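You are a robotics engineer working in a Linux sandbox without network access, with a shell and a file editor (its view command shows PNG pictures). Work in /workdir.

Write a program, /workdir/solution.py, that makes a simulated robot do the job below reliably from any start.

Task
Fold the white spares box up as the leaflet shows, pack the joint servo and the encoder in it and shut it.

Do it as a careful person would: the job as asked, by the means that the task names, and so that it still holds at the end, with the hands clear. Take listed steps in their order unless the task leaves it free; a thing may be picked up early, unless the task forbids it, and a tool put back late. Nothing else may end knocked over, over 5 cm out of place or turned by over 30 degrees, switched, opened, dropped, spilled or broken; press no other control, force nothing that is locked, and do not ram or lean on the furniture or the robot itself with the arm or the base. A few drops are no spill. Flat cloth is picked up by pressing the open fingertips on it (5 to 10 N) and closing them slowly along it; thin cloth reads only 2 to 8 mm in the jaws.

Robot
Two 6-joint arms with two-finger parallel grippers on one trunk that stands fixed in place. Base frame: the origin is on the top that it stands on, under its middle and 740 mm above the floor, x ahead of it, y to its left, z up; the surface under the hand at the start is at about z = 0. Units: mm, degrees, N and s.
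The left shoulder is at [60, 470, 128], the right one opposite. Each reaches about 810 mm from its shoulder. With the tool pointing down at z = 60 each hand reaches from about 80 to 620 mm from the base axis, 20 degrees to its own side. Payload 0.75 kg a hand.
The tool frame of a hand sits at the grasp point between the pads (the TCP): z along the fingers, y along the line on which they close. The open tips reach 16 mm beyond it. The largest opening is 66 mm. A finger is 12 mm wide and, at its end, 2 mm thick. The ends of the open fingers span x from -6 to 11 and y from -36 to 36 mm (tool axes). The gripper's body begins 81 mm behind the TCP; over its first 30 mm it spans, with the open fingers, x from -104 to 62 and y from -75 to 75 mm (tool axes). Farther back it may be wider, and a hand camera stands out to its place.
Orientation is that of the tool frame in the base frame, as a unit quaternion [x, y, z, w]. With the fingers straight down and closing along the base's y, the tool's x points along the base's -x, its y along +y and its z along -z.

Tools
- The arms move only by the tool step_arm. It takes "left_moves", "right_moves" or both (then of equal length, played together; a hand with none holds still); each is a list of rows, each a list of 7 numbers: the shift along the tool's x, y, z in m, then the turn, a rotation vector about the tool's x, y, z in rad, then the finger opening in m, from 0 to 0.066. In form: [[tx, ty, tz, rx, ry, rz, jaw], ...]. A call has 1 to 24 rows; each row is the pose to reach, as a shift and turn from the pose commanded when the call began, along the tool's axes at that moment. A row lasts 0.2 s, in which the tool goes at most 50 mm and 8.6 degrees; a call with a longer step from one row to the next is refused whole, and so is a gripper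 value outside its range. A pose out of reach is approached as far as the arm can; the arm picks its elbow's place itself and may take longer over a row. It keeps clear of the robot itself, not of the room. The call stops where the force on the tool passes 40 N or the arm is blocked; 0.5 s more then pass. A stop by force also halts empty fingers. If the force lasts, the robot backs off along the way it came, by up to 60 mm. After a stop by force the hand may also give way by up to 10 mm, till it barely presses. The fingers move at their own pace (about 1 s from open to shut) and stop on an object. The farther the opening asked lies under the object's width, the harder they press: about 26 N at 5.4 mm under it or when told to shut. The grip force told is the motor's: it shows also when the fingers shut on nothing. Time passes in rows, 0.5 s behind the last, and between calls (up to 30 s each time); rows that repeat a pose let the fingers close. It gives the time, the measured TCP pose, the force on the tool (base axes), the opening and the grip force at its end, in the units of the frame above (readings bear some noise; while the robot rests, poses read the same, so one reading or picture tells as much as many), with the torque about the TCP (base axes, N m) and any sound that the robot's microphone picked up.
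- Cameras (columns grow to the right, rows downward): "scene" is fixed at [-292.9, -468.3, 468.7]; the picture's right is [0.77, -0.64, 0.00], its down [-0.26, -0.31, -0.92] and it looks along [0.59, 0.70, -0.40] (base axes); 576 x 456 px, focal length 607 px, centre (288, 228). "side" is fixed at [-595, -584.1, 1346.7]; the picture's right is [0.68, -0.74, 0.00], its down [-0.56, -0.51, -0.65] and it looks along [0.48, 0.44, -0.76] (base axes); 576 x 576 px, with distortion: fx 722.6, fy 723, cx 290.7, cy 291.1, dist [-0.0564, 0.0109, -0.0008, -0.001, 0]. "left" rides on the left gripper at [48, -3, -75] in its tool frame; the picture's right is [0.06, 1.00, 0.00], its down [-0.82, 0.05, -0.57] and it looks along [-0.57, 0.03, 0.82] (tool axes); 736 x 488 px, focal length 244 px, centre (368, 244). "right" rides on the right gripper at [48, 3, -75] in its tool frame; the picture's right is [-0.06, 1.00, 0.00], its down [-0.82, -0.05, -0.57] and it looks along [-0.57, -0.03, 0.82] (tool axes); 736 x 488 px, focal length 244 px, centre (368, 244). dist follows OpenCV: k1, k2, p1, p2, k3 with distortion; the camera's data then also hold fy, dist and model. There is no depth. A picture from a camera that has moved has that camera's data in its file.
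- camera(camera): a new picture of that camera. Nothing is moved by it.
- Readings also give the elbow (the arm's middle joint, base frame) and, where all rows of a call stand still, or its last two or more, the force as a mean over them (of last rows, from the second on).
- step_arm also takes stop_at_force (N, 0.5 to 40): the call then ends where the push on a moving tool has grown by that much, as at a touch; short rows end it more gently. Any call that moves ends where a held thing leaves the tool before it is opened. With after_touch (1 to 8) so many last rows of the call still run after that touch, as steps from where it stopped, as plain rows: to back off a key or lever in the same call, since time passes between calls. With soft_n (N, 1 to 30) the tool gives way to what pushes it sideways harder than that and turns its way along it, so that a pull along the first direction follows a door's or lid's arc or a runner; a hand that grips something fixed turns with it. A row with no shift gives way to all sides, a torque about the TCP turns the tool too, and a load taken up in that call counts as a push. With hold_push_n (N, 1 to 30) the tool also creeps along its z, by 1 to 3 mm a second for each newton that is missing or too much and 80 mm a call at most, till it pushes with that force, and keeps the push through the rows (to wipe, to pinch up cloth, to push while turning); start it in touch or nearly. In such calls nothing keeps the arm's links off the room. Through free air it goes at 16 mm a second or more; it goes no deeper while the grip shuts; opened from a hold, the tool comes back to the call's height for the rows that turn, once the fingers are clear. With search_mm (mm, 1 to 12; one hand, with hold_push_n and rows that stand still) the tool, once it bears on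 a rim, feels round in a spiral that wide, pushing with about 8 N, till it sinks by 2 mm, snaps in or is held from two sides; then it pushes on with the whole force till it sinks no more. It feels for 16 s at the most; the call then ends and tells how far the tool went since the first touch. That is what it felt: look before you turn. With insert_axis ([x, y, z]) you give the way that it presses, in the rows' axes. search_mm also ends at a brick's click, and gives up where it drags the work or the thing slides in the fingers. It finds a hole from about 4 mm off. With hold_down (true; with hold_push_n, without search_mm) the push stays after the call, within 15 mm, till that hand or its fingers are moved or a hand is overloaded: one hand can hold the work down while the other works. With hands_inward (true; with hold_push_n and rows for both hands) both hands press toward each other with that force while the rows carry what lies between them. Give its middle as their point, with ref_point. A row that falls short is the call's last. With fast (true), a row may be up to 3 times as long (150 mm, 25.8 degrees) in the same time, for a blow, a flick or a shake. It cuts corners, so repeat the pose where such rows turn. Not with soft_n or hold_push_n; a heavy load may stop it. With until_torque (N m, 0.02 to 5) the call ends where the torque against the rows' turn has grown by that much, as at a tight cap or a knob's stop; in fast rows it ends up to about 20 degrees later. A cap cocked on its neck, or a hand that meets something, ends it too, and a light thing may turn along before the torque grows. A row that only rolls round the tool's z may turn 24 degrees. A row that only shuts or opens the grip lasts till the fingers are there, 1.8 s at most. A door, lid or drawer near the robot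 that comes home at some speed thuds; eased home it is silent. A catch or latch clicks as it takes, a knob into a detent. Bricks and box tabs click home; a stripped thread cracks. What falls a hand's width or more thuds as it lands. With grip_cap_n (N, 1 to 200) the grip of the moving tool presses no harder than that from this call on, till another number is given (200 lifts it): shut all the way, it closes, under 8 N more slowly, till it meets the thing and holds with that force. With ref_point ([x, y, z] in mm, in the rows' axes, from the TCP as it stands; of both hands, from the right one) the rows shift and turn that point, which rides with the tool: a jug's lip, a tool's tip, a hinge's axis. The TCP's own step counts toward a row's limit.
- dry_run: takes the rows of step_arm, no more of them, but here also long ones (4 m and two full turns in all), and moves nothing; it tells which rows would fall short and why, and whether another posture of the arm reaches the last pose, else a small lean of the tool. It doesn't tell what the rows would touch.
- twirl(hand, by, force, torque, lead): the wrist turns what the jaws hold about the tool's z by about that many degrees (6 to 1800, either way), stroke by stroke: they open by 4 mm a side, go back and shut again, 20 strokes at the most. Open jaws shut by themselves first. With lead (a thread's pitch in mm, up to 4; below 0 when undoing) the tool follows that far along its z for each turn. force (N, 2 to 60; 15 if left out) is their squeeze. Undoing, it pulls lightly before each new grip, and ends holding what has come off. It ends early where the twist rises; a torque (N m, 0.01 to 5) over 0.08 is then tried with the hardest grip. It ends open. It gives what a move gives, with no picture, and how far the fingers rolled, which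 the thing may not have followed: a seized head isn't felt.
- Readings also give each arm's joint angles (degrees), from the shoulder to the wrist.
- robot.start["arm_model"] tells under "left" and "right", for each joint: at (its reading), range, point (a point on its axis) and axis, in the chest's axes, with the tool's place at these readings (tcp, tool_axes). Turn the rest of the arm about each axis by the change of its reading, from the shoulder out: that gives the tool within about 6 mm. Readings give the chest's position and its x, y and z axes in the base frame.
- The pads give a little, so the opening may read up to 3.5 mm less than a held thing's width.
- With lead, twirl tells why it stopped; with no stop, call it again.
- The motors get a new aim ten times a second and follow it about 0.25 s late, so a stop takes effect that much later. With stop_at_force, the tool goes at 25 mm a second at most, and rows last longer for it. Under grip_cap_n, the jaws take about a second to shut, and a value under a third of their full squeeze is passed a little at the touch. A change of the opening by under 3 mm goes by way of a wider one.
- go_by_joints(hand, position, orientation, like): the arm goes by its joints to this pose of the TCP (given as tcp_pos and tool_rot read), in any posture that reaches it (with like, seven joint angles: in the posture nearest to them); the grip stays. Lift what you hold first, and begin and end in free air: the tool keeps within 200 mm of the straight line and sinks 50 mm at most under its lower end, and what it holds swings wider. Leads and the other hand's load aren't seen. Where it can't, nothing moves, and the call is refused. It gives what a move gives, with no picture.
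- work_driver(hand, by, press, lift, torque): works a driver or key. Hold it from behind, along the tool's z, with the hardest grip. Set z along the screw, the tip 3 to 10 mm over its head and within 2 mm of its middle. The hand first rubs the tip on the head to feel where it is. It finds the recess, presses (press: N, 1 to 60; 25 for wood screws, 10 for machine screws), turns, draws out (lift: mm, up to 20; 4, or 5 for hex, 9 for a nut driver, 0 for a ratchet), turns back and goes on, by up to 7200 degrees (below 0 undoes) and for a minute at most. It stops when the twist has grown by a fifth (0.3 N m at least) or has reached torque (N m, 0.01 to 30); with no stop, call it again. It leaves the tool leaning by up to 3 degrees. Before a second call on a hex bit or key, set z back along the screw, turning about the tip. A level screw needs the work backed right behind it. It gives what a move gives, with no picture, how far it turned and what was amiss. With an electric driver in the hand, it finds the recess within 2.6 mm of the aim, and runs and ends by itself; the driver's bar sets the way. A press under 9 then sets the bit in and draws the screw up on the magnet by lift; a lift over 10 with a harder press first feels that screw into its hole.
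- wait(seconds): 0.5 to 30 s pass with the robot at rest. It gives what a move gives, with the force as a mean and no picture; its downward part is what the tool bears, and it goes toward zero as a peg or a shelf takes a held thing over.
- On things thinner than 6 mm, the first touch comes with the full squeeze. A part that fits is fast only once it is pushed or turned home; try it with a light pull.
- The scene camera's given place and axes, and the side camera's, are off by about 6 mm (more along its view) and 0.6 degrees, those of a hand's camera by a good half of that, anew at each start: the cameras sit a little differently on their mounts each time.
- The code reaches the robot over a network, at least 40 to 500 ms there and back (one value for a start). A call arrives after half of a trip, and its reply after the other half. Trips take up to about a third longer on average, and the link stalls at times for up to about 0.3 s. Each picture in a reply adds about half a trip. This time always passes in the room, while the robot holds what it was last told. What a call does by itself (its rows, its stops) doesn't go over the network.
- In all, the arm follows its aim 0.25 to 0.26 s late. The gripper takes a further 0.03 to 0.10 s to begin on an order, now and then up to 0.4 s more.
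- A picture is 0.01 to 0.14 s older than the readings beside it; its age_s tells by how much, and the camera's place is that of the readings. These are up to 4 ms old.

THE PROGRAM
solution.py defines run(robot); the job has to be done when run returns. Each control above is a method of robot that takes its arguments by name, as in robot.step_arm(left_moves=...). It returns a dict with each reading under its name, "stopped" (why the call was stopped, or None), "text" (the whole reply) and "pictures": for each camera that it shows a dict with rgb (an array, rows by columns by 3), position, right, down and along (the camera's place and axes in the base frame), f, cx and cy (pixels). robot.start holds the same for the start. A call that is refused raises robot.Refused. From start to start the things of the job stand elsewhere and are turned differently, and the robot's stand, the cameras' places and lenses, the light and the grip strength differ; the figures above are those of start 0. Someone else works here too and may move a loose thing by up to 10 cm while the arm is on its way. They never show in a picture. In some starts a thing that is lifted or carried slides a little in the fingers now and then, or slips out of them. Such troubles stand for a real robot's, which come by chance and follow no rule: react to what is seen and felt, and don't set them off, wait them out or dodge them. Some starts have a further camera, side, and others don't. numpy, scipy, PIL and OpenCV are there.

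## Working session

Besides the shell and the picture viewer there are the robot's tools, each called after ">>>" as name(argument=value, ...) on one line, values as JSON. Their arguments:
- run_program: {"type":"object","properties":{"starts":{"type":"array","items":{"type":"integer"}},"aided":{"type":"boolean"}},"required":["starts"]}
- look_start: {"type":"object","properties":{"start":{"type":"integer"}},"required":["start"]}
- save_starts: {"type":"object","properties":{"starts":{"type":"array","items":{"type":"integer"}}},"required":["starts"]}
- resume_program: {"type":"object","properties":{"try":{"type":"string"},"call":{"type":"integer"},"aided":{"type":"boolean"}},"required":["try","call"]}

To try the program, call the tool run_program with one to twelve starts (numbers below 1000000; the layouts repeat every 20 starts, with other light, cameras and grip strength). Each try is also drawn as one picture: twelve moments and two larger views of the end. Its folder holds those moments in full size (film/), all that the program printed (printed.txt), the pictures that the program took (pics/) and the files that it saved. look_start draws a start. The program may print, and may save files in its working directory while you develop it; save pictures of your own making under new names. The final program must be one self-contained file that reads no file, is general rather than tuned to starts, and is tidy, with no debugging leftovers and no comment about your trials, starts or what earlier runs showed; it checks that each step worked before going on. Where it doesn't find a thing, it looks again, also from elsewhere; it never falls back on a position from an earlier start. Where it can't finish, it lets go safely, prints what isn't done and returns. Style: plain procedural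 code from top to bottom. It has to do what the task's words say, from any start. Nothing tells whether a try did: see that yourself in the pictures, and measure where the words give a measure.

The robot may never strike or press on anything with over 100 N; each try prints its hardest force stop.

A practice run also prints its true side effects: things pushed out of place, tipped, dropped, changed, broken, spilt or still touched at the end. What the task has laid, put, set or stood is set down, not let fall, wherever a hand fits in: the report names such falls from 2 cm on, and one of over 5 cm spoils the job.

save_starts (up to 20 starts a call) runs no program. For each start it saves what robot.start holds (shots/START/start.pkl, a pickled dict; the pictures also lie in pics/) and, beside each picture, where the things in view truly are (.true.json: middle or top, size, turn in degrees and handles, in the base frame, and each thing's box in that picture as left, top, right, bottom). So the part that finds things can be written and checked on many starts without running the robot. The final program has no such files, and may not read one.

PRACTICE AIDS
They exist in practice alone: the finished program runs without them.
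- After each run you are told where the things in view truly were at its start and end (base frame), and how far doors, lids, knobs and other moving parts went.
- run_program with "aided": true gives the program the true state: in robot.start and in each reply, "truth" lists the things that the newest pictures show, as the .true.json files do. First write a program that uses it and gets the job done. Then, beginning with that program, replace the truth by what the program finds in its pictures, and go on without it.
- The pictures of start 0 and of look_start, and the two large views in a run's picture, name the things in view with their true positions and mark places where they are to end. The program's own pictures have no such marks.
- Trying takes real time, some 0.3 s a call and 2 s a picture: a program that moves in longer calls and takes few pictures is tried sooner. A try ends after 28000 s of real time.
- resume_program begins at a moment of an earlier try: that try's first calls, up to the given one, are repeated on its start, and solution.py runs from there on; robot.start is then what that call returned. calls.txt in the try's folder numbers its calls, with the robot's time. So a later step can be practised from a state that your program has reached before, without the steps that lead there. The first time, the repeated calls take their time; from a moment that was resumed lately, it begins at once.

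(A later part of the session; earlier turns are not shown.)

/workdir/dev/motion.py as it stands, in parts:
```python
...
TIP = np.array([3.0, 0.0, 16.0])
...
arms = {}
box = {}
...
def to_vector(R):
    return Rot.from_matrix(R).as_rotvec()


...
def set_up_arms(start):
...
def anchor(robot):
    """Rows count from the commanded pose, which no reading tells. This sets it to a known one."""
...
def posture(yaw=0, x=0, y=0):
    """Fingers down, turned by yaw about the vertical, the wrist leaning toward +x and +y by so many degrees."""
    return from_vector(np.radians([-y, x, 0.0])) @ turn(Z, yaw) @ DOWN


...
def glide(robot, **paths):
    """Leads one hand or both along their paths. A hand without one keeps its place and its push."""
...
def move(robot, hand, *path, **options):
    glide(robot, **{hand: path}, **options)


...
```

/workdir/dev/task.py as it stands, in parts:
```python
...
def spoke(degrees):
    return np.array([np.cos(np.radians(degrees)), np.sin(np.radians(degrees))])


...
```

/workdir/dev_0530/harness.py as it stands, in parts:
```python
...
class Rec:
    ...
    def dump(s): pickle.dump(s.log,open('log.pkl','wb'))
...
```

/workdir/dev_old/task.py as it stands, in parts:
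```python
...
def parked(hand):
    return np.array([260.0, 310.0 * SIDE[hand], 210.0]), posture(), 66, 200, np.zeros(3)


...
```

```bash
cd /workdir; cat dev/seeing.py; cat dev/harness.py; cat tmp/reach.py; ls runs | tail -20
```

```text
from vision import *

# ---------------------------------------------------------------- looking

SIDE = {"left": 1, "right": -1}
PARTS = ("servo", "encoder")
TRAY = {"front wall": 89.5, "wall top": 88, "inner wall": 92, "right front ear": 90, "left front ear": 90}
LID = {"floor", "back wall", "lid", "right lid wing", "left lid wing", "lid flap"}
items = {}


def angle(name):
    return box["angles"].get(name, 0)


def in_box(p):
    return (p - box["p"]) @ box["R"]


def outline(place, yaw):
    """Points along the edges of the box, folded as it is, if it stood at that place."""
    R, t = stacked_frames(box["angles"])
    return place + (np.einsum("nij,nj->ni", R[EDGE_PANEL], EDGE_POINT) + t[EDGE_PANEL]) @ turn(Z, yaw).T


def hovering(hand, target, R, height=170):
    """A waypoint from which the hand looks at a place, as near to it as the room allows."""
    tip = target - height * R[:, 2]
    tip[0] = np.clip(tip[0], 170, 300)
    tip[1] = np.clip(tip[1], *((30, 290) if hand == "left" else (-250, 60)))
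    for _ in range(30):
        if has_room(hand, (tip, R), 400):
            break
        tip += 0.06 * (np.array([230, 200 * SIDE[hand], 200]) - tip)
    return tip, R, 66, 200, np.zeros(3)


def parked(hand):
    return np.array([250.0, 290.0 * SIDE[hand], 250.0]), posture(), 66, 200, np.zeros(3)


def locate_blank(robot):
    """Finds the flat blank roughly, in the first pictures or else in new ones."""
    views = [make_view(name, picture) for name, picture in robot.start["pictures"].items()]
    for x in (200, 300, None):
        score, place, yaw = find_blank(views)
        robot.log_line(f"blank {score:.2f} {place} {yaw}")  # dev
        if score > 0.3:
            set_box(place, yaw)
            return
        if x is None:
            raise Trouble("the blank is not to be seen")
        glide(robot, **{hand: [hovering(hand, np.array([x, 50.0 + 150 * SIDE[hand], 0]), posture(), 260)] for hand in HANDS})
        views = [photograph(robot, name) for name in (*HANDS, "scene")]


def calibrate_on_blank(robot):
    """Both hands look at the flat blank from several sides, which tells how far their readings are off."""
    views = []
    glide(robot, left=[parked("left")], right=[parked("right")])
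    for hand, places in (("left", (120, 60, 0, -40, 40)), ("right", (-60, -90, -40, -100, -20))):
        s = SIDE[hand]
        for along, yaw, lean_x, lean_y in zip(places, (-75, -35, 0, 40, 80), (0, 20, -20, 10, -10), (25, 5, 15, 30, 10)):
            move(robot, hand, hovering(hand, box["p"] + box["R"] @ [0, along, 0], posture(s * yaw, lean_x, s * lean_y)))
            view = photograph(robot, hand)
            if match_blank(view, box["p"], box["yaw"]):
                views.append(view)
        move(robot, hand, parked(hand))
    if min(sum(view["name"] == hand for view in views) for hand in HANDS) < 2:
        raise Trouble("the hands' cameras don't make out the blank")
    state["groups"].append(views)
    calibrate(state["groups"])
    robot.log_line(f"calibrated {''.join(v['name'][0] for v in views)} {box['p']} {box['yaw']:.1f}")  # dev
    robot.set_gauge()  # dev


def stand_back(robot, yaw, ahead, shift):
    """Raises both hands to where their cameras see the whole box."""
    left = hovering("left", box["p"] + box["R"] @ [shift, ahead, 0], posture(-yaw), 260)
    right = hovering("right", np.array([box["p"][0] + shift, left[0][1] - 285, 0]), posture(yaw, 0, -8), 260)
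    glide(robot, left=[left], right=[right])
    if state.get("adrift"):
        anchor(robot)
        glide(robot, left=[left], right=[right])


def look(robot, *outcomes):
    """Measures the box's place and folds, which may be as before or as in one of the outcomes. Gives the pictures."""
    box["loose"].update(*outcomes)
    guesses = [np.r_[[outcome.get(name, angle(name)) for name in PANELS], box["p"][:2], box["yaw"]]
               for outcome in ({}, *outcomes)]
    for shift in (0, 60, -45):
        views = []
        for yaw, ahead, aside in ((90, 215, 0), (0, 165, 25)):
            stand_back(robot, yaw, ahead, aside + shift)
            views += [photograph(robot, hand) for hand in HANDS]
        robot.before_fit(guesses, box["loose"])  # dev
        shape, share = fit_shape(views, guesses, box["loose"])
        robot.after_fit(shape, share)  # dev
        if share > 0.7:
            box["angles"] = dict(zip(PANELS, shape))
            set_box([*shape[-3:-1], box["p"][2]], shape[-1])
            if state.get("latched") and angle("front wall") > 80:
                box["angles"].update(TRAY)
                box["loose"] &= LID
            return views
    raise Trouble("the box can't be made out")


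def find_parts(robot, names):
    """Looks over the table for parts, from more and more places. Gives the pictures."""
    move(robot, "left", parked("left"))
    views, missing = [], list(names)
    for x, y, yaw, lean in ((135, -175, 0, 15), (240, -150, 0, -5), (330, -130, 0, -25), (220, 10, 0, 0),
                            (200, -60, 80, 0), (200, -280, 0, 0), (330, -200, 50, -15), (120, -220, 70, 25)):
        move(robot, "right", (np.array([x, y, 240.0]), posture(yaw, lean, -10), 66, 200, np.zeros(3)))
        views.append(photograph(robot, "right"))
        if len(views) >= 3:
            for name in list(missing):
                for part in spot_part(views, name)[:1]:
                    items[name] = part
                    missing.remove(name)
                    robot.spotted(part)  # dev
            if not missing:
                return views
    # A part that shows no label may have tumbled over. Then two pictures must agree on it, near where it last was.
    for name in missing:
        seen = [part for part in spot_part(views, name, TUMBLED)
                if name in items and np.linalg.norm(part["p"] - items[name]["p"]) < 160
                and all(np.linalg.norm(part["p"] - items[n]["p"]) > 35 for n in items if n != name)]
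        seen = [part for part in seen if sum(np.linalg.norm(part["p"] - again["p"]) < 18 for again in seen) > 1]
        if not seen:
            raise Trouble(f"the {name} is not to be seen")
        items[name] = seen[0]
        robot.spotted(seen[0])  # dev
    return views


def map_table(views):
    """The places in front of the box where coloured things lie, and those where no bare table shows."""
    grid = table_grid(2, (-60, -380), (400, 0)) + (box["p"][2] + 2) * Z
    coloured = np.nansum([from_above(view, colour, grid) > 0.5 for view in views for colour in ("warm", "blue")], 0) > 0
    covered = np.nansum([from_above(view, "table", grid) > 0.5 for view in views], 0) == 0
    known = np.min([np.linalg.norm((grid - part["p"])[..., :2], axis=-1) for part in items.values()], 0) < 50
    known |= cKDTree(outline(box["p"], box["yaw"])).query(grid)[0] < 10
    return grid[coloured & ~known], grid[(coloured | covered) & ~known]
import pickle,time,numpy as np,os,copy
np.set_printoptions(precision=1,suppress=True,linewidth=200)
SHORT={'right side':'RS','left side':'LS','right front ear':'RFE','left front ear':'LFE','right back ear':'RBE','left back ear':'LBE','front wall':'FW','wall top':'WT','inner wall':'IW','back wall':'BW','lid':'LID','lid flap':'FL','right lid wing':'RW','left lid wing':'LW'}
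class Rec:
    def __init__(s,robot,M,n0=0):
        s.robot=robot;s.shown={};s.start=robot.start;s.Refused=robot.Refused;s.n=n0;s.M=M;s.t0=time.time();s.truth=robot.start.get('truth',[]);s.t=robot.start.get('t',0);s.log=[];s.marks={};s.known={t['name']:t for t in s.truth}
    def __getattr__(s,name):
        f=getattr(s.robot,name)
        def call(*a,**k):
            r=f(*a,**k);s.n+=1;s.t=r.get('t',s.t)
            if r.get('truth'): s.truth=r['truth'];s.known.update({t['name']:t for t in s.truth})
            if r.get('heard'): s.log_line(f"   [{s.n}] heard {r['heard']}")
            if name=='camera':
                os.makedirs('cams',exist_ok=True)
                pickle.dump(dict(name=k.get('camera'),pic=r['pictures'][k.get('camera')],truth=r.get('truth'),known=s.known,state=s.snapshot()),open(f'cams/{s.n:04d}.pkl','wb'))
            return r
        return call
    def snapshot(s): return {'arms':s.M.arms,'box':s.M.box,'items':s.M.items,'state':{k:v for k,v in s.M.state.items() if k!='groups'}}
    def mark(s):
        s.marks[s.n]=pickle.dumps(s.snapshot());pickle.dump(s.marks,open('marks.pkl','wb'))
    def check(s,name):
        s.mark();s.log_line(f'== {name}: call {s.n}, t {s.t:.0f}, real {time.time()-s.t0:.0f}')
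    def load(s,run,n):
        import glob
        f=glob.glob(f'/workdir/runs/{run}*/ck_{n}.pkl')
        d=pickle.load(open(f[0],'rb')) if f else pickle.loads(pickle.load(open(glob.glob(f'/workdir/runs/{run}*/marks.pkl')[0],'rb'))[n])
        for k,v in d.items(): getattr(s.M,k).clear();getattr(s.M,k).update(v)
        s.n=n
        for a in s.M.arms.values(): a.setdefault('push',np.zeros(3))
    def angles(s):
        o=[]
        for t in s.truth:
            n=t['name'].replace('white spares box ','')
            if n in('encoder','joint servo'):
                v=np.array([*t['centre'],t['yaw'],t['tilt']])
                if abs(v-s.shown.get(n,0)).max()>2: o.append(f'{n[-5:]}{v.astype(int)}');s.shown[n]=v
            if n in SHORT and abs(t['now']-s.shown.get(n,0))>=1.5: o.append(f"{SHORT[n]}={t['now']:.0f}");s.shown[n]=t['now']
            if n=='white spares box':
                v=np.array([*t['centre'][:2],t['yaw'],t['tilt']])
                if abs(v-s.shown.get(n,0)).max()>1.5: o.insert(0,f'box{v.astype(int)}');s.shown[n]=v
        return ' '.join(o)
    def say(s,label,*hands):
        M=s.M;o=''
        for h in hands:
            p=(M.tip_pose(h)[0]-M.box['p'])@M.box['R'];a=(M.tip_pose(h,M.arms[h]['aim'])[0]-M.box['p'])@M.box['R']
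            o+=f" {h[0]}{p} err{p-a} F{(M.arms[h]['force']@M.box['R']).round(0)} w{M.arms[h]['width']}"
        s.log_line(f'[{s.n}] {label}{o} | {s.angles()}')
    def dump(s): pickle.dump(s.log,open('log.pkl','wb'))
    def true_pose(s):
        T={t['name'].replace('white spares box ',''):t for t in s.truth}
        b=T['white spares box'];ys=[]
        for n,off in(('right side',-90),('left side',90),('front wall',180),('back wall',0)):
            if n in T: ys.append((np.degrees(np.arctan2(T[n]['axis'][1],T[n]['axis'][0]))-off+180)%360-180)
        yaw=np.mean(ys+[b['yaw']]);R=s.M.turn(s.M.Z,yaw)
        ps=[np.array(b['centre'])+R@[0,1.5,0]]
        for n,c in(('right side',(76.5,-1.5)),('left side',(-76.5,-1.5)),('front wall',(0,-83.1)),('back wall',(0,80.1))):
            if n in T: ps.append(np.array(T[n]['pivot'])-R@[*c,0])
        return np.mean(ps,0)*[1,1,0],yaw
    def set_gauge(s):
        if not s.truth: return
        M=s.M;p,yaw=s.true_pose();R=M.turn(M.Z,M.box['yaw']-yaw);M.state['gauge']=(R,M.box['p']-R@p)
        s.log_line(f"gauge {M.box['p']-p} {M.box['yaw']-yaw:.1f}")
    def before_fit(s,guesses,tray):
        s.t1=time.process_time();os.makedirs('cams',exist_ok=True);pickle.dump((guesses,tray),open(f'cams/{s.n:04d}.guess','wb'))
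    def after_fit(s,shape,share):
        M=s.M;N=list(M.PANELS);o=f'[{s.n}] look {share:.2f} {time.process_time()-s.t1:.0f}s {shape[-3:]}'
        if s.truth and 'gauge' in M.state:
            p,yaw=s.true_pose();R,t=M.state['gauge'];A=s.true_angles()
            T=np.r_[[A.get(n,0) for n in N],(R@p+t)[:2],yaw+np.degrees(np.arctan2(R[1,0],R[0,0]))];e=shape-T
            o+=f' err{e[-3:]} '+' '.join(f'{SHORT.get(n,"T")}{T[k]:.0f}{e[k]:+.0f}' for k,n in enumerate(N) if abs(e[k])>3)+' | '+s.angles()
        else: o+=' '+' '.join(f'{SHORT.get(n,"T")}{shape[k]:.0f}' for k,n in enumerate(N) if abs(shape[k]-M.box['angles'].get(n,0))>2)
        s.log_line(o)
    def spotted(s,part):
        M=s.M;o=f"[{s.n}] spotted {part['name']} {part['p'][:2]} {part['yaw']:.0f}"+' TUMBLED'*(part['patterns']!=M.LABEL_UP)
        t=s.known.get('joint servo' if part['name']=='servo' else 'encoder')
        if t and 'gauge' in M.state:
            R,sh=M.state['gauge'];yaw=t['yaw']+np.degrees(np.arctan2(R[1,0],R[0,0]))
            p=R@t['centre']+sh+M.turn(M.Z,yaw)@[0,-5 if part['name']=='servo' else -3,0]
            o+=f" err{(part['p']-p)[:2]} {(part['yaw']-yaw+180)%360-180:.0f}"
        s.log_line(o)
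    def log_line(s,line):
        with open('log.txt','a') as f: f.write(line+'\n')
    def true_angles(s): return {n:s.known['white spares box '+n]['now'] for n in SHORT if 'white spares box '+n in s.known}
    def ang(s,name): return s.known['white spares box '+name]['now']
    def dry(s,label,**paths):
        M=s.M;rows={};n=max(len(p) for p in paths.values())
        for h,path in paths.items():
            p0,R0=M.arms[h]['sent'];q=M.arms[h]['aim'];rows[h+'_moves']=[]
            for k in range(n):
                tip,R,jaw=path[min(k,len(path)-1)][:3]
                q=M.inverse(h,tip-R@M.TIP,R,q);p=tip-R@M.TIP
                rows[h+'_moves'].append([*map(float,(p-p0)@R0/1000),*map(float,M.to_vector(R0.T@R)),jaw/1000])
        r=s.robot.dry_run(**rows);s.n+=1
        print(label,'->',r['text'][:150].replace('\n',' | '))
import sys;sys.path[:0]=['/workdir/tmp','/workdir/dev']
from fake import *
r=Fake(11);stubs(r);r.check_gaps=False;state['clear y']=40;anchor(r);set_box([207,40,0],0)
A={}
for a in AFTER[:9]: A.update(a)
box.update(angles=A,loose=set());r.held=40
def spot(v,name,pat=LABEL_UP): return [dict(items[name],seen=True)]
seeing.spot_part=M.spot_part=spot
rng=np.random.default_rng(int(sys.argv[1]))
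for y in range(120,-381,-50):
    row=''
    for x in range(0,601,50):
        if abs(x-207)<110 and y>-90 or np.hypot(x,y)<80 or np.hypot(x-60,y+470)<150: row+='    ';continue
        o=''
        for name in PARTS:
            yaw=rng.uniform(-180,180)
            items['servo']=dict(name='servo',p=np.array([238,40,0.]),yaw=90,patterns=LABEL_UP,seen=True)
            items['encoder']=dict(name='encoder',p=np.array([100,-600,0.]),yaw=90,patterns=LABEL_UP,seen=True)
            items[name]=dict(name=name,p=np.array([x,y,0.]),yaw=yaw,patterns=LABEL_UP,seen=True)
            move(r,'right',parked('right'));stand_back(r,0,165,25)
            try: pack(r);o+='.'
            except Trouble as t:
                o+='r' if 'no room' in str(t) else 'X'
                if o[-1]=='X':
                    import traceback;tb=t.__traceback__;L=[]
                    while tb: L.append(tb);tb=tb.tb_next
                    g=L[-1].tb_frame.f_locals;q=inverse('right',g['tip']-g['R']@TIP,g['R'],g['before'])
                    print('    ',name,x,y,int(yaw),[f'{l.tb_frame.f_code.co_name}:{l.tb_lineno}' for l in L[1:-2]],g['tip'],q,g['R'][:,2]*100)
        row+=' '+o+' '
    print(f'{y:5d}',row,flush=True)
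print('     ',''.join(f'{x:4d}' for x in range(0,601,50)))
064_start302
064_start304
064_start307
064_start310
064_start314
064_start319
065_start103
065_start106
065_start109
065_start122
065_start302
066_start106
067_start106
068_start401
068_start403
068_start405
068_start406
068_start409
068_start411
068_start417
```

```bash
cd /workdir; cat runs/068_start405/printed.txt; head -75 runs/068_start405/calls.txt | cut -c1-170; ls runs/068_start405 runs/068_start405/pics | head -60; cat tmp/fake.py
```

```text
setting the encoder aside: the encoder isn't in the fingers
setting the encoder aside: the hand has no room to take the encoder
setting the encoder aside: the hand has no room to take the encoder
setting the encoder aside: the hand has no room to take the encoder
setting the encoder aside: the hand has no room to take the encoder
setting the encoder aside: the hand has no room to take the encoder
setting the encoder aside: the hand has no room to take the encoder
setting the encoder aside: the hand has no room to take the encoder
Gave up: the parts could not be set aside. Not done: fold the right side up, fold the left side up, fold the back ears in, fold the front ears in, roll the front wall over, crease the back wall, raise the back wall, fold the wings in, fold the flap in, pack the servo, pack the encoder, shut the lid.
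1 0.9 s go_by_joints
2 1.8 s go_by_joints
3 5.2 s step_arm
4 8.8 s step_arm
5 9.0 s camera
6 12.2 s step_arm
7 12.4 s camera
8 15.7 s step_arm
9 15.8 s camera
10 19.3 s step_arm
11 19.5 s camera
12 22.5 s step_arm
13 22.7 s camera
14 26.8 s step_arm
15 30.3 s step_arm
16 30.5 s camera
17 33.9 s step_arm
18 34.0 s camera
19 37.3 s step_arm
20 37.5 s camera
21 40.9 s step_arm
22 41.1 s camera
23 44.1 s step_arm
24 44.2 s camera
25 48.2 s step_arm
26 53.4 s step_arm
27 55.5 s step_arm
28 55.7 s camera
29 57.5 s step_arm
30 57.7 s camera
31 59.5 s step_arm
32 59.7 s camera
33 67.0 s step_arm
34 70.5 s step_arm
35 72.2 s step_arm
36 72.4 s camera
37 74.2 s step_arm
38 76.8 s step_arm
39 79.3 s step_arm
40 81.0 s step_arm
41 85.0 s step_arm
42 89.0 s step_arm
43 91.4 s step_arm
44 94.6 s step_arm
45 95.9 s step_arm
46 97.9 s step_arm
47 98.0 s camera
48 99.8 s step_arm
49 100.0 s camera
50 101.8 s step_arm
51 102.0 s camera
52 109.9 s step_arm
53 111.6 s step_arm
54 111.8 s camera
55 113.7 s step_arm
56 116.3 s step_arm
57 119.2 s step_arm
58 120.9 s step_arm
59 125.2 s step_arm
60 126.5 s step_arm
61 130.9 s step_arm
62 131.1 s camera
63 132.9 s step_arm
64 133.1 s camera
65 134.9 s step_arm
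66 135.1 s camera
67 140.1 s step_arm
68 142.4 s step_arm
69 142.6 s camera
70 144.4 s step_arm
71 144.6 s camera
72 146.4 s step_arm
73 146.5 s camera
74 151.8 s step_arm
75 154.2 s step_arm
runs/068_start405:
calls.txt
film
film.png
pics
printed.txt
solution.py

runs/068_start405/pics:
000_left.json
000_left.png
000_right.json
000_right.png
000_scene.json
000_scene.png
000_side.json
000_side.png
006_left.json
006_left.png
009_left.json
009_left.png
011_left.json
011_left.png
014_left.json
014_left.png
016_left.json
016_left.png
020_right.json
020_right.png
023_right.json
023_right.png
025_right.json
025_right.png
028_right.json
028_right.png
030_right.json
030_right.png
036_right.json
036_right.png
038_right.json
038_right.png
041_right.json
041_right.png
047_right.json
047_right.png
062_right.json
062_right.png
064_right.json
064_right.png
066_right.json
066_right.png
070_right.json
070_right.png
080_right.json
080_right.png
083_right.json
083_right.png
085_right.json
085_right.png
089_right.json
import sys,pickle;sys.path[:0]=['/workdir/tmp','/workdir/dev']
import task as M,motion,seeing
from task import *
import clear
from truths import load
np.set_printoptions(precision=0,suppress=True,linewidth=200)
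motion.command=lambda hand,q,trend,push:forward(hand,q)[:2]
AFTER=[{'right side':92,'right back ear':-36,'right front ear':-36},{'left side':92,'left back ear':-36,'left front ear':-36},{'right back ear':81,'left back ear':81},{'right front ear':90,'left front ear':90},
{'front wall':90,'wall top':90,'inner wall':90},{'back wall':11},{'back wall':40,'lid':4},{'right lid wing':88,'left lid wing':88},{'lid flap':42,'back wall':37},{},{},{'back wall':90,'lid':90,'lid flap':90}]
GP=clear.grip_parts;cache={}
def parts(jaw):
    j=int(jaw//8*8)
    if j not in cache: cache[j]={k:v[::2] for k,v in GP(j).items()}
    return cache[j]
clear.grip_parts=parts
class Fake:
    class Refused(Exception): pass
    def __init__(s,i):
        s.start=pickle.load(open(f'shots/{i}/start.pkl','rb'));s.known=load(i);s.A={};s.B={};s.t=0;s.check_gaps=True
        set_up_arms(s.start);s.q={h:arms[h]['q'].copy() for h in HANDS};s.w={h:66 for h in HANDS};s.held=2;s.worst={}
    def reply(s):
        r={'stopped':None}
        for h in HANDS:
            p,R=forward(h,s.q[h])[:2];q=np.zeros(7);q[USED]=s.q[h]
            r.update({h+'_tcp_pos':p,h+'_tool_rot':Rot.from_matrix(R).as_quat(),h+'_joint angles':q,h+'_grip_width':max(s.w[h],s.held),h+'_wrist_force':[0,0,0]})
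        return r
    def go_by_joints(s,**k): return s.reply()
    def wait(s,seconds): s.t+=seconds;return s.reply()
    def step_arm(s,**k):
        base={h:arms[h].get('fake',forward(h,s.q[h])[:2]) for h in HANDS}
        n=len(k.get('left_moves',k.get('right_moves')));s.t+=.2*n+.7
        import inspect
        fr=[f for f in inspect.stack(0) if f.function not in("glide","move","step_arm","hold_down")][0];where=f"{fr.function}:{fr.lineno}"
        for i in range(n):
            fast=False
            for h in HANDS:
                if h+'_moves' in k:
                    r=np.array(k[h+'_moves'][i]);p0,R0=base[h];old=forward(h,s.q[h])[:2]
                    p,R=p0+R0@r[:3]*1000,R0@from_vector(r[3:6]);s.q[h]=inverse(h,p,R,s.q[h]);s.w[h]=r[6]*1000
                    d=np.linalg.norm(p-old[0]);a=np.degrees(np.linalg.norm(to_vector(R@old[1].T)))
                    if d>48 or a>8.3: print('STEP',where,d,a)
            if s.check_gaps and (i%2==0 or i==n-1):
                P={h:clear.hand_pts(h,(*tip_pose(h,s.q[h]),s.w[h]),s.q[h]) for h in HANDS}
                allp={h:np.vstack(list(P[h].values())) for h in HANDS}
                def rec(kind,g,lim):
                    v=float(g.split()[-1])
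                    if v<lim and v<s.worst.get((where,kind),(1e9,))[0]: s.worst[where,kind]=(v,g)
                if clear.cKDTree(allp['left'][::5]).query(allp['right'][::5])[0].min()<40: rec('hands',clear.gap(P['left'],P['right']),22)
                for h in HANDS:
                    if h+'_moves' not in k: continue
                    rec(h+' pole',f"pole {POLE.query(allp[h][::3])[0].min():.0f}",20)
                    rec(h+' leaf',min((365-(v[v[:,2]<270]@[1,0,-.51]).max(initial=0),n_) for n_,v in P[h].items())[1]+f" {365-(allp[h][allp[h][:,2]<270]@[1,0,-.51]).max(initial=0):.0f}",10)
                    body=np.vstack([v for n_,v in P[h].items() if n_!='finger'])[::2]
                    rec(h+' table',f"z {body[:,2].min():.0f}",28)
                    rec(h+' body/box',f"max {max(T.query(body)[0].min() for T in s.trees):.0f}",12)
                    if np.linalg.norm(np.array(k[h+'_moves'][i][:3])-np.array(k[h+'_moves'][i-1][:3] if i else 0))>.024:
                        d=[T.query(P[h]['finger'][::2])[0].min() for T in s.trees]
                        rec(h+' fast finger',f"{d[0]:.0f} {d[1]:.0f} min {min(d):.0f}",7)
        return s.reply()
    def model(s): s.trees=[clear.cKDTree(np.vstack(list(clear.panel_pts(a).values()))) for a in (s.A,s.B)]
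    def flush(s):
        for k,v in s.worst.items(): print('    ',k,v[1])
        s.worst={}
    def true_angles(s): return dict(s.A)
    def say(s,*a):pass
    before_fit=after_fit=spotted=set_gauge=say
    def mark(s):pass
    def sync(s): state['gauge']=(np.eye(3),np.zeros(3))
    def log_line(s,l):pass
    def check(s,w):pass
POLE=clear.cKDTree(clear.pole()['pole'])
seeing.photograph=M.photograph=lambda *a:None
TRUE={"servo":"joint servo","encoder":"encoder"}
def stubs(r):
    seeing.fit_shape=lambda v,g,l:(np.r_[[r.A.get(n,0) for n in PANELS],box['p'][:2],box['yaw']],1)
    def spot(v,name,pat=LABEL_UP):
        t=r.known[TRUE[name]];return [dict(name=name,p=np.array([*t['centre'][:2],0.]),yaw=t['yaw'],patterns=pat,seen=True)]
    seeing.spot_part=M.spot_part=spot;M.map_table=lambda v:(np.zeros((0,3)),np.zeros((0,3)))
    M.lid_gape=lambda v:0;items.clear();state.clear();state['groups']=[]
def folding(y=40,only=range(99)):
    r=Fake(11);stubs(r);state['clear y']=y
    anchor(r)
    set_box([207,y,0],0);box.update(angles={},loose=set());r.model();look_at_all(r);r.flush()
    for k,(words,action,args,_,done) in enumerate(STEPS):
        r.B={**r.A,**AFTER[k]};r.model();r.held=40 if action is pack else 2;r.trees=r.trees
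        r.check_gaps=k in only
        if k in only:
            print(words,int(r.t))
            try: bring_to_work_place(r,14);r.model();action(r,*args)
            except Trouble as t: print('TROUBLE',t)
        elif k==5: set_box([207,40,0],0)
        state['latched']=k>=4
        r.A=r.B;r.model();look_at_all(r);r.flush()
    print(r.t)
if __name__=='__main__': folding(float(sys.argv[1]),only=[int(a) for a in sys.argv[2:]] or range(99))
```

```bash
cd /workdir; cat dev/clear.py; cat dev_solution.py; cat merge.py; cat tmp/truths.py; ls shots | head -40
```

```text
"""offline clearance model (design aid)"""
from task import *
from scipy.spatial import cKDTree
def boxpts(lo,hi,d=6):
    ax=[np.linspace(a,b,max(2,int((b-a)/d)+1)) for a,b in zip(lo,hi)]
    G=np.stack(np.meshgrid(*ax,indexing='ij'),-1).reshape(-1,3)
    return G[(np.isclose(G,lo)|np.isclose(G,hi)).any(1)]
def grip_parts(jaw):
    f=[]
    for z in np.arange(16,-82,-4.):
        d=16-z
        q=boxpts((-3-.19*d,jaw/2,z),(9+.13*d,jaw/2+2+.364*d,z+.01),4);f+=[q,q*[1,-1,1]]
    cyl=np.array([(30*np.cos(a),30*np.sin(a),z) for a in np.arange(0,6.28,.25) for z in np.arange(-215,-110,6)])
    return dict(finger=np.vstack(f),rail=boxpts((-22,-75,-110),(22,75,-81)),cam=boxpts((22,-20,-97),(64,20,-72)),d405=boxpts((-118,-23,-145),(-22,23,-92)),body=cyl)
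def hand_pts(hand,wp,q=None):
    tip,R,jaw=wp[:3];P={k:tip-R@TIP+v@R.T for k,v in grip_parts(jaw).items()}
    if q is not None:
        pts=forward(hand,q)[3];w=tip-R@TIP-200*R[:,2];a=pts[2];d=(a-w)/np.linalg.norm(a-w);e1=np.cross(d,Z);e1/=np.linalg.norm(e1);e2=np.cross(d,e1)
        P['arm']=np.array([w+d*s+30*(np.cos(t)*e1+np.sin(t)*e2) for s in np.arange(-20,250,8) for t in np.arange(0,6.28,.3)])
    return P
def panel_pts(angles,d=4):
    o={}
    for n,(R,t) in panel_frames(angles).items():
        ol=np.array(PANELS[n][3],float);g=np.stack(np.meshgrid(np.arange(ol[:,0].min()+.01,ol[:,0].max(),d),np.arange(ol[:,1].min()+.01,ol[:,1].max(),d)),-1).reshape(-1,2)
        g=np.vstack([g[inside(ol,g)]]+[a+(b-a)*np.linspace(0,1,20)[:,None] for a,b in zip(ol,np.roll(ol,-1,0))])
        o[n]=box['p']+(np.c_[g,np.full(len(g),1.5)]@R.T+t)@box['R'].T
    return o
def pole():
    a=[(48*np.cos(t),48*np.sin(t),z) for t in np.arange(0,6.28,.15) for z in np.arange(0,45,6)]
    a+=[(38*np.cos(t),38*np.sin(t),z) for t in np.arange(0,6.28,.15) for z in np.arange(45,120,6)]
    a+=[(-140*s+25*np.cos(t),25*np.sin(t),80+530*s) for t in np.arange(0,6.28,.2) for s in np.arange(0,1,.015)]
    return {'pole':np.array(a)}
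def gap(A,B):
    best=(1e9,'')
    for kb,b in B.items():
        T=cKDTree(b)
        for ka,a in A.items():
            best=min(best,(T.query(a)[0].min(),f'{ka}-{kb}'))
    return f'{best[1]} {best[0]:.0f}'
def report(label,angles=None,**wps):
    P={};o=label+': '
    for h,wp in wps.items():
        q=inverse(h,wp[0]-wp[1]@TIP,wp[1],arms[h]["aim"]);q[5]=(q[5]+180)%360-180;q=solve(h,wp[0],wp[1],q)
        P[h]=hand_pts(h,wp,q);body={k:v for k,v in P[h].items() if k!='finger'};allp=np.vstack(list(P[h].values()))
        o+=f"{h[0]}[q {'NO' if q is None else q.round().astype(int)} {gap(P[h],pole())} zmin {min(v[:,2].min() for v in body.values()):.0f} leaf {(allp[:,0]-.51*allp[:,2]).max():.0f}"
        if angles is not None: o+=' '+gap(body,panel_pts(angles))+' '+gap({'finger':P[h]['finger']},{k:v for k,v in panel_pts(angles).items() if k!='floor'})
        o+='] '
    if len(P)==2: o+=gap(P['left'],P['right'])
    print(o)
import sys; sys.path.insert(0,'/workdir/dev')
import task as M
from harness import Rec
def run(robot):
    robot=Rec(robot,M); M.run(robot); robot.check('end')
import re,sys
HEAD='''"""Folds the white spares box as its leaflet shows, packs the joint servo and the encoder in it and shuts it.

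Both hands first look at the flat blank, which tells how far their readings are off. The blank is slid to a place
that both reach, and folded panel by panel. Card springs back, so each crease is bent past its final angle. After each
step a jointed model of the box is fitted to new pictures, and a step that did not work is taken again.

Units are mm, degrees and N. The box's frame lies on the table under the middle of its floor, with x toward its right
side and y toward its lid. A waypoint is (place of the fingertips, turn of the tool, opening, speed, push).
"""
import re
from itertools import combinations, product

import cv2
import numpy as np
from scipy.ndimage import gaussian_filter1d, map_coordinates, maximum_filter1d
from scipy.optimize import least_squares
from scipy.spatial import cKDTree
from scipy.spatial.transform import Rotation as Rot
'''
out=HEAD
for name in ('motion','vision','seeing','task'):
    lines=[l for l in open(f'/workdir/dev/{name}.py').read().split('\n') if not l.endswith('# dev') and not re.match(r'(import|from) ',l)]
    out+='\n\n'+'\n'.join(lines).strip('\n')+'\n'
out=out.replace('def work_through(robot, first=0, last=99):','def work_through(robot):').replace('STEPS[first:last]','STEPS')
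open(sys.argv[1] if len(sys.argv)>1 else '/workdir/solution.py','w').write(out)
compile(out,'solution','exec')
import json,pickle,numpy as np
def load(i):
    T={}
    for c in ['scene','side','left','right']:
        try:
            for t in json.load(open(f'shots/{i}/pics/000_{c}.true.json'))['things']: T[t['name']]=t
        except FileNotFoundError: pass
    return T
if __name__=='__main__':
  names=set()
  for i in range(20):
    T=load(i);names|=set(T)
    d=pickle.load(open(f'shots/{i}/start.pkl','rb'))
    s=''
    for n in ['white spares box','joint servo','encoder','leaflet']:
        if n in T: s+=f"{n[-7:]} {T[n]['centre']} {T[n].get('yaw')} | "
    print(i,s,T['white spares box']['size'],d['left_tcp_pos'],d['right_tcp_pos'],list(d['pictures']))
  print(sorted(names))
  # hinge geometry in the box frame
  G={}
  for i in range(20):
    T=load(i);b=T['white spares box inside'];a=np.radians(b['yaw']);R=np.array([[np.cos(a),np.sin(a),0],[-np.sin(a),np.cos(a),0],[0,0,1]])
    o=np.array(b['top'])*[1,1,0]
    for n,t in T.items():
        if 'pivot' in t:
            G.setdefault(n,[]).append(np.r_[R@(np.array(t['centre'])-o),R@(np.array(t['pivot'])-o),R@np.array(t['axis']),R@(np.array(t['handles'][0])-o) if 'handles' in t else [0,0,0],t['shut_open']])
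  np.set_printoptions(precision=1,suppress=True,linewidth=200)
  for n,v in sorted(G.items()): print(n[17:].ljust(18),len(v),np.mean(v,0),np.std(v,0).max())
0
1
10
11
12
13
14
15
16
17
18
19
2
3
4
5
6
7
8
9
```

```bash
cd /workdir; ls runs/068_start405/film; cat tmp/mont.py; python tmp/mont.py tmp/m.png 2 runs/068_start405/pics/062_right.png runs/068_start405/pics/064_right.png runs/068_start405/pics/066_right.png runs/068_start405/pics/070_right.png 2>&1 | tail -2; grep -rh "out of reach\|robot's body" runs/*/printed.txt runs/*/log.txt 2>/dev/null | cut -c1-260 | head -12
```

```text
00_0s.png
01_12s.png
02_34s.png
03_48s.png
04_60s.png
05_79s.png
06_91s.png
07_116s.png
08_133s.png
09_152s.png
10_186s.png
11_204s.png
import sys,cv2,numpy as np
def mont(files,cols,out,scale=1.0,labels=None):
    ims=[cv2.imread(f) if isinstance(f,str) else f for f in files]
    ims=[cv2.resize(i,None,fx=scale,fy=scale,interpolation=cv2.INTER_AREA if scale<1 else cv2.INTER_CUBIC) for i in ims]
    h=max(i.shape[0] for i in ims);w=max(i.shape[1] for i in ims)
    rows=(len(ims)+cols-1)//cols
    M=np.zeros((rows*h,cols*w,3),np.uint8)
    for k,i in enumerate(ims):
        r,c=divmod(k,cols)
        M[r*h:r*h+i.shape[0],c*w:c*w+i.shape[1]]=i
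        t=labels[k] if labels else (files[k].split('/')[-1] if isinstance(files[k],str) else str(k))
        cv2.putText(M,str(t),(c*w+3,r*h+14),0,0.5,(0,0,255),1)
    cv2.imwrite(out,M)
if __name__=='__main__':
    mont(sys.argv[4:],int(sys.argv[2]),sys.argv[1],float(sys.argv[3]))
                                                   ~~~~~^^^^^^^^^^^^^
ValueError: could not convert string to float: 'runs/068_start405/pics/062_right.png'
pole 0 -> left hand would fall short: row 6, 7, 8, 9, 10, 11, 12, 13, 14, 15, 16 (row 6: the arm would meet the robot's body; short by 12.0 mm and 0.0 degrees; no clear posture reaches the last pose from here)
pole high 0 -> left hand would fall short: row 7, 8, 9, 10, 11, 12, 13, 14, 15, 16 (row 7: the arm would meet the robot's body; short by 4.0 mm and 0.0 degrees; no clear posture reaches the last pose from here)
pole 30 -> left hand would fall short: row 7, 8, 9, 10, 11, 12, 13, 14, 15, 16 (row 7: the arm would meet the robot's body; short by 8.0 mm and 0.0 degrees; no clear posture reaches the last pose from here; it does with the tool turned by [-21.0, 21.0, -3.0] d
pole high 30 -> left hand would fall short: row 9, 10, 11, 12, 13, 14, 15, 16 (row 9: the arm would meet the robot's body; short by 4.0 mm and 0.0 degrees; no clear posture reaches the last pose from here; it does with the tool turned by [0.0, 15.0, 0.0] degre
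pole 55 -> left hand would fall short: row 12, 13, 14, 15, 16 (row 12: the arm would meet the robot's body; short by 5.0 mm and 0.0 degrees; no clear posture reaches the last pose from here; it does with the tool turned by [0.0, 30.0, 0.0] degrees about the ba
pole high 55 -> left hand would fall short: row 13, 14, 15, 16 (row 13: the arm would meet the robot's body; short by 5.0 mm and 0.0 degrees; no clear posture reaches the last pose from here; it does with the tool turned by [0.0, 30.0, 0.0] degrees about the b
motion.Trouble: row 3 (row 3: the arm would meet the robot's body; short by 5.0 mm and 0.0 degrees)
0 0 40 -15 [181. 354.   6.] -> left hand would fall short: row 4 (row 4: the arm would meet the robot's body; short by 13.0 mm and 0.0 degrees; no clear posture reaches the last pos
0 -20 40 -15 [183. 334.   6.] -> left hand would fall short: row 4 (row 4: the arm would meet the robot's body; short by 13.0 mm and 0.0 degrees; no clear posture reaches the last pos
motion.Trouble: stopped in row 13 (left hand): the arm was blocked (arm near the robot's body); the commanded pose is now the measured one (stopped)
-17 0 -> right hand would fall short: row 16, 17, 18 (row 16: the arm would meet the robot's body; short by 6.0 mm and 0.0 degrees; no clear posture reaches th
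73 0 -> right hand would fall short: row 10, 11, 12, 13, 14, 15, 16, 17, 18 (row 10: the arm would meet the robot's body; short by 4.0 mm and 0.0 degrees; no 
```

```bash
cd /workdir; python tmp/mont.py tmp/m.png 2 0.8 runs/068_start405/pics/054_right.png runs/068_start405/pics/062_right.png runs/068_start405/pics/066_right.png runs/068_start405/film/11_204s.png 2>&1 | tail -2; ls runs/068_start405/pics/*right.png | sed 's/.*\///' | tr '\n' ' '; grep -l "^pole" runs/*/printed.txt
```

```text
cv2.error: OpenCV(4.12.0) /io/opencv/modules/imgproc/src/resize.cpp:4208: error: (-215:Assertion failed) !ssize.empty() in function 'resize'

000_right.png 020_right.png 023_right.png 025_right.png 028_right.png 030_right.png 036_right.png 038_right.png 041_right.png 047_right.png 062_right.png 064_right.png 066_right.png 070_right.png 080_right.png 083_right.png 085_right.png 089_right.png 091_right.png 093_right.png 097_right.png 099_right.png 101_right.png 105_right.png 107_right.png 109_right.png 113_right.png 115_right.png 117_right.png 121_right.png 123_right.png 125_right.png 129_right.png 131_right.png 133_right.png runs/026_start11/printed.txt
```

```bash
cd /workdir; python tmp/mont.py tmp/m.png 2 0.9 runs/068_start405/pics/047_right.png runs/068_start405/pics/062_right.png runs/068_start405/pics/066_right.png runs/068_start405/film/11_204s.png 2>&1 | tail -2; cat runs/026_start11/printed.txt | cut -c1-400; sed -n 1,60p runs/026_start11/solution.py
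```

```text
side 1 25 -> every row is in reach
side 1 35 -> every row is in reach
side -1 25 -> left hand would fall short: row 12 (row 12: the arm would meet the other arm; short by 4.0 mm and 0.0 degrees; another posture of the arm reaches the last pose)
side -1 35 -> every row is in reach
pole 0 -> left hand would fall short: row 6, 7, 8, 9, 10, 11, 12, 13, 14, 15, 16 (row 6: the arm would meet the robot's body; short by 12.0 mm and 0.0 degrees; no clear posture reaches the last pose from here)
pole high 0 -> left hand would fall short: row 7, 8, 9, 10, 11, 12, 13, 14, 15, 16 (row 7: the arm would meet the robot's body; short by 4.0 mm and 0.0 degrees; no clear posture reaches the last pose from here)
pole 30 -> left hand would fall short: row 7, 8, 9, 10, 11, 12, 13, 14, 15, 16 (row 7: the arm would meet the robot's body; short by 8.0 mm and 0.0 degrees; no clear posture reaches the last pose from here; it does with the tool turned by [-21.0, 21.0, -3.0] degrees about the base axes)
pole high 30 -> left hand would fall short: row 9, 10, 11, 12, 13, 14, 15, 16 (row 9: the arm would meet the robot's body; short by 4.0 mm and 0.0 degrees; no clear posture reaches the last pose from here; it does with the tool turned by [0.0, 15.0, 0.0] degrees about the base axes)
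pole 55 -> left hand would fall short: row 12, 13, 14, 15, 16 (row 12: the arm would meet the robot's body; short by 5.0 mm and 0.0 degrees; no clear posture reaches the last pose from here; it does with the tool turned by [0.0, 30.0, 0.0] degrees about the base axes)
pole high 55 -> left hand would fall short: row 13, 14, 15, 16 (row 13: the arm would meet the robot's body; short by 5.0 mm and 0.0 degrees; no clear posture reaches the last pose from here; it does with the tool turned by [0.0, 30.0, 0.0] degrees about the base axes)
import sys; sys.path.insert(0,'/workdir/dev')
import task as M
from task import *
from harness import Rec
def run(robot):
    robot=Rec(robot,M); robot.load('007',44); set_box([205,30,0],0)
    for s in (1,-1):
        c,u=np.array([76.5*s,40]),(s,0)
        pose=crease_pose('left',c,u)
        for hx,jaw,lean,away in((25,50,35,25),(35,30,42,32)):
            H=[holding('right',-hx*s,-80,90,jaw,lean=lean)]*2+[holding('right',-hx*s,40,6,jaw,lean=lean)]
            robot.dry(f'side {s} {hx}',left=[pose(0,150),pose(30,60),pose(30,60)]+[pose(-7-10*k,25,away=away) for k in range(12)],right=H)
    for yy in (0,30,55):
        pose=crease_pose('left',np.array([-76.5,yy]),(-1,0))
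        robot.dry(f'pole {yy}',left=[pose(0,150),pose(0,60)]+[pose(5+10*k,0) for k in range(14)])
        robot.dry(f'pole high {yy}',left=[pose(0,150),pose(0,60)]+[pose(5+10*k,30) for k in range(14)])
```

View /workdir/tmp/m.png

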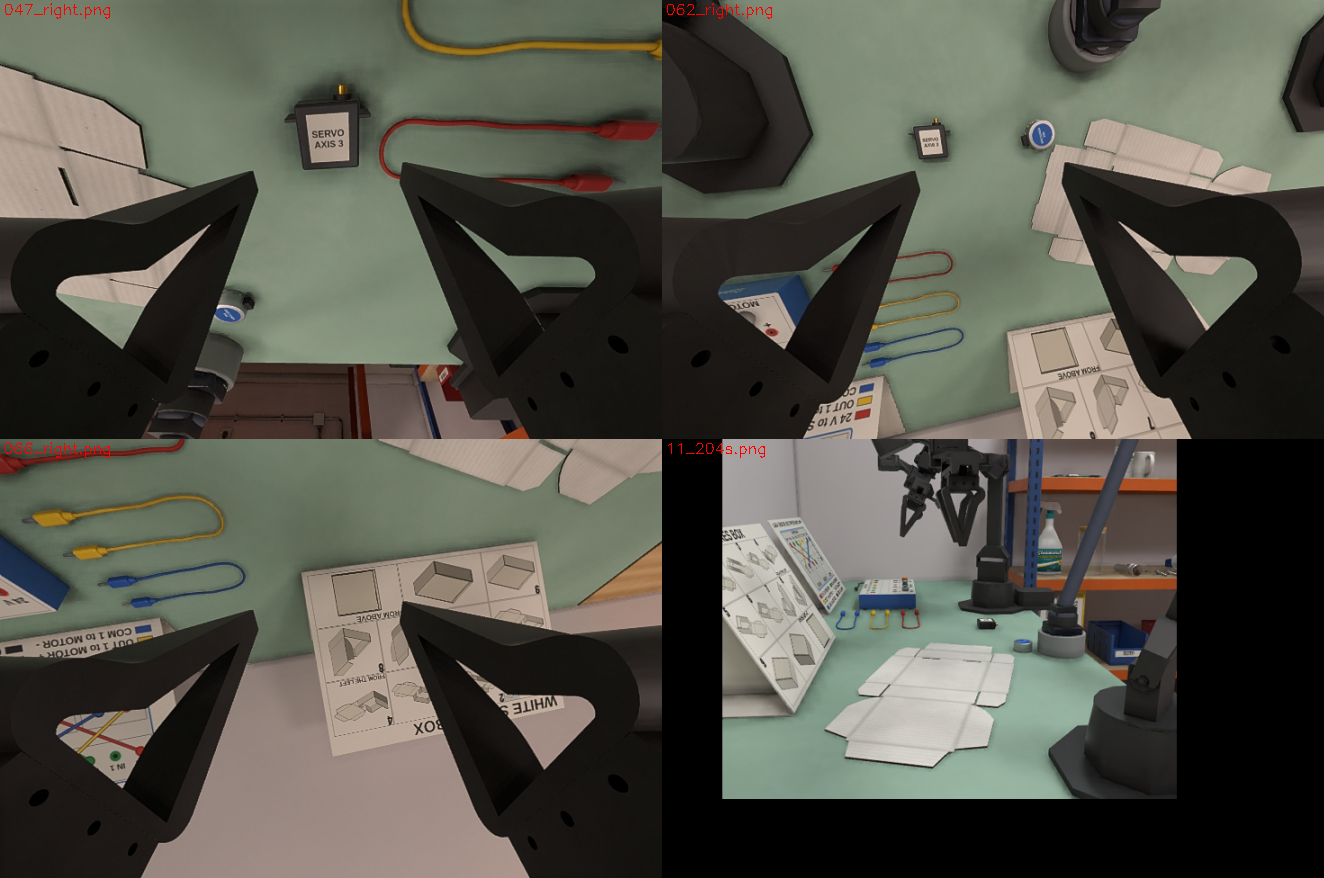

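```bash
cd /workdir
cat > solution.py <<'EOF'
import sys,re,pickle; sys.path.insert(0,'/workdir/dev')
import task as M
from task import *
from harness import Rec
def run(robot):
    robot=Rec(robot,M); set_up_arms(robot.start); box.update(angles={},loose=set()); anchor(robot)
    glide(robot,left=[parked('left')],right=[parked('right')])
    move(robot,'right',(np.array([190.,-120,180]),posture(80),66,200,np.zeros(3)))
    out=[]
    p0,R0=arms['right']['sent']
    for az,rel,lean,jaw in product((-90,-45,0,30),(0,45,90,135,180,225,270,315),(0,20,35,50),(66,)):
        u=np.array([*spoke(az),0.]);yaw=(az+rel-80+180)%360-180+80
        if abs(yaw-80)>155: continue
        R=posture(yaw,*(lean*u[:2]))
        radii=list(range(150,49,-5))
        tips=[np.array([190.,-120,180])*.5+.5*(190*u+100*Z),190*u+6*Z]+[r*u+6*Z for r in radii]
        rows=[[*map(float,(t-R@TIP-p0)@R0/1000),*map(float,to_vector(R0.T@R)),jaw/1000] for t in tips]
        try: r=robot.dry_run(right_moves=rows)
        except robot.Refused as e: out.append((az,rel,lean,None,str(e)));continue
        out.append((az,rel,lean,radii,r['text']))
    pickle.dump((out,robot.start['chest position'],robot.start['arm_model']),open('dry.pkl','wb'))
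EOF
```

```text
(no output)
```

>>> run_program(starts=[405], aided=true)

```text
start 405: the program ran to its end; ended at 28 s after 116 calls; force stops 0; side effects: none; picture: runs/069_start405/film.png
truly, at the start (base frame, mm): white spares box middle [265.0, 118.0, 2.0], turned -17.0 degrees; joint servo middle [335.0, -181.0, 10.0], turned -85.0 degrees; white spares box inside top [265.0, 119.0, 3.0], turned -17.0 degrees; encoder middle [128.0, -68.0, 10.0], turned -166.0 degrees; white spares box right side middle [361.0, 88.0, 2.0], turned to -0.0 degrees (shut 90.0, open 0.0); white spares box right back ear middle [393.0, 189.0, 2.0], turned to 0.0 degrees (shut 90.0, open 0.0); white spares box right front ear middle [329.0, -15.0, 2.0], turned to -0.0 degrees (shut 90.0, open 0.0); white spares box back wall middle [296.0, 219.0, 2.0], turned to -0.0 degrees (shut 90.0, open 0.0); white spares box inner wall middle [217.0, -37.0, 2.0], turned to 0.0 degrees (shut 90.0, open 0.0); white spares box front wall middle [233.0, 16.0, 2.0], turned to -0.0 degrees (shut 90.0, open 0.0); white spares box wall top middle [225.0, -11.0, 2.0], turned to -0.0 degrees (shut 90.0, open 0.0); red patch lead middle [317.0, -291.0, 3.0]; white spares box left side middle [168.0, 148.0, 2.0], turned to -0.0 degrees (shut 90.0, open 0.0); yellow patch lead middle [402.0, -291.0, 3.0]; white spares box right lid wing middle [414.0, 292.0, 2.0], turned to 0.0 degrees (shut 90.0, open 0.0); white spares box left back ear middle [200.0, 248.0, 2.0], turned to 0.0 degrees (shut 90.0, open 0.0)
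truly, at the end (base frame, mm): white spares box middle [265.0, 118.0, 2.0], turned -17.0 degrees; joint servo middle [335.0, -181.0, 10.0], turned -85.0 degrees; white spares box inside top [265.0, 119.0, 3.0], turned -17.0 degrees; encoder middle [128.0, -68.0, 10.0], turned -166.0 degrees; white spares box inner wall middle [217.0, -37.0, 2.0], turned to 0.0 degrees (shut 90.0, open 0.0); white spares box wall top middle [225.0, -11.0, 2.0], turned to -0.0 degrees (shut 90.0, open 0.0); white spares box front wall middle [233.0, 16.0, 2.0], turned to -0.0 degrees (shut 90.0, open 0.0); white spares box right front ear middle [329.0, -15.0, 2.0], turned to -0.0 degrees (shut 90.0, open 0.0); white spares box left front ear middle [136.0, 45.0, 2.0], turned to -0.0 degrees (shut 90.0, open 0.0); white spares box left lid wing middle [240.0, 345.0, 2.0], turned to 0.0 degrees (shut 90.0, open 0.0); white spares box lid middle [326.0, 316.0, 2.0], turned to 0.0 degrees (shut 90.0, open 0.0); white spares box left back ear middle [200.0, 248.0, 2.0], turned to 0.0 degrees (shut 90.0, open 0.0); white spares box back wall middle [296.0, 219.0, 2.0], turned to -0.0 degrees (shut 90.0, open 0.0); red patch lead middle [317.0, -291.0, 3.0]; white spares box lid flap middle [355.0, 408.0, 2.0], turned to 0.0 degrees (shut 90.0, open 0.0); white spares box right lid wing middle [414.0, 292.0, 2.0], turned to 0.0 degrees (shut 90.0, open 0.0)
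truly, parts that move: white spares box right side turns from 90 (shut) to 0 (open) degrees: -0 at the start, -0 to -0 on the way, -0 at the end; white spares box right back ear turns from 90 (shut) to 0 (open) degrees: 0 at the start, 0 to 0 on the way, 0 at the end; white spares box right front ear turns from 90 (shut) to 0 (open) degrees: -0 at the start, -0 to -0 on the way, -0 at the end; white spares box back wall turns from 90 (shut) to 0 (open) degrees: -0 at the start, -0 to -0 on the way, -0 at the end; white spares box inner wall turns from 90 (shut) to 0 (open) degrees: 0 at the start, 0 to 0 on the way, 0 at the end; white spares box front wall turns from 90 (shut) to 0 (open) degrees: -0 at the start, -0 to -0 on the way, -0 at the end; white spares box wall top turns from 90 (shut) to 0 (open) degrees: -0 at the start, -0 to -0 on the way, -0 at the end; white spares box left side turns from 90 (shut) to 0 (open) degrees: -0 at the start, -0 to -0 on the way, -0 at the end
```

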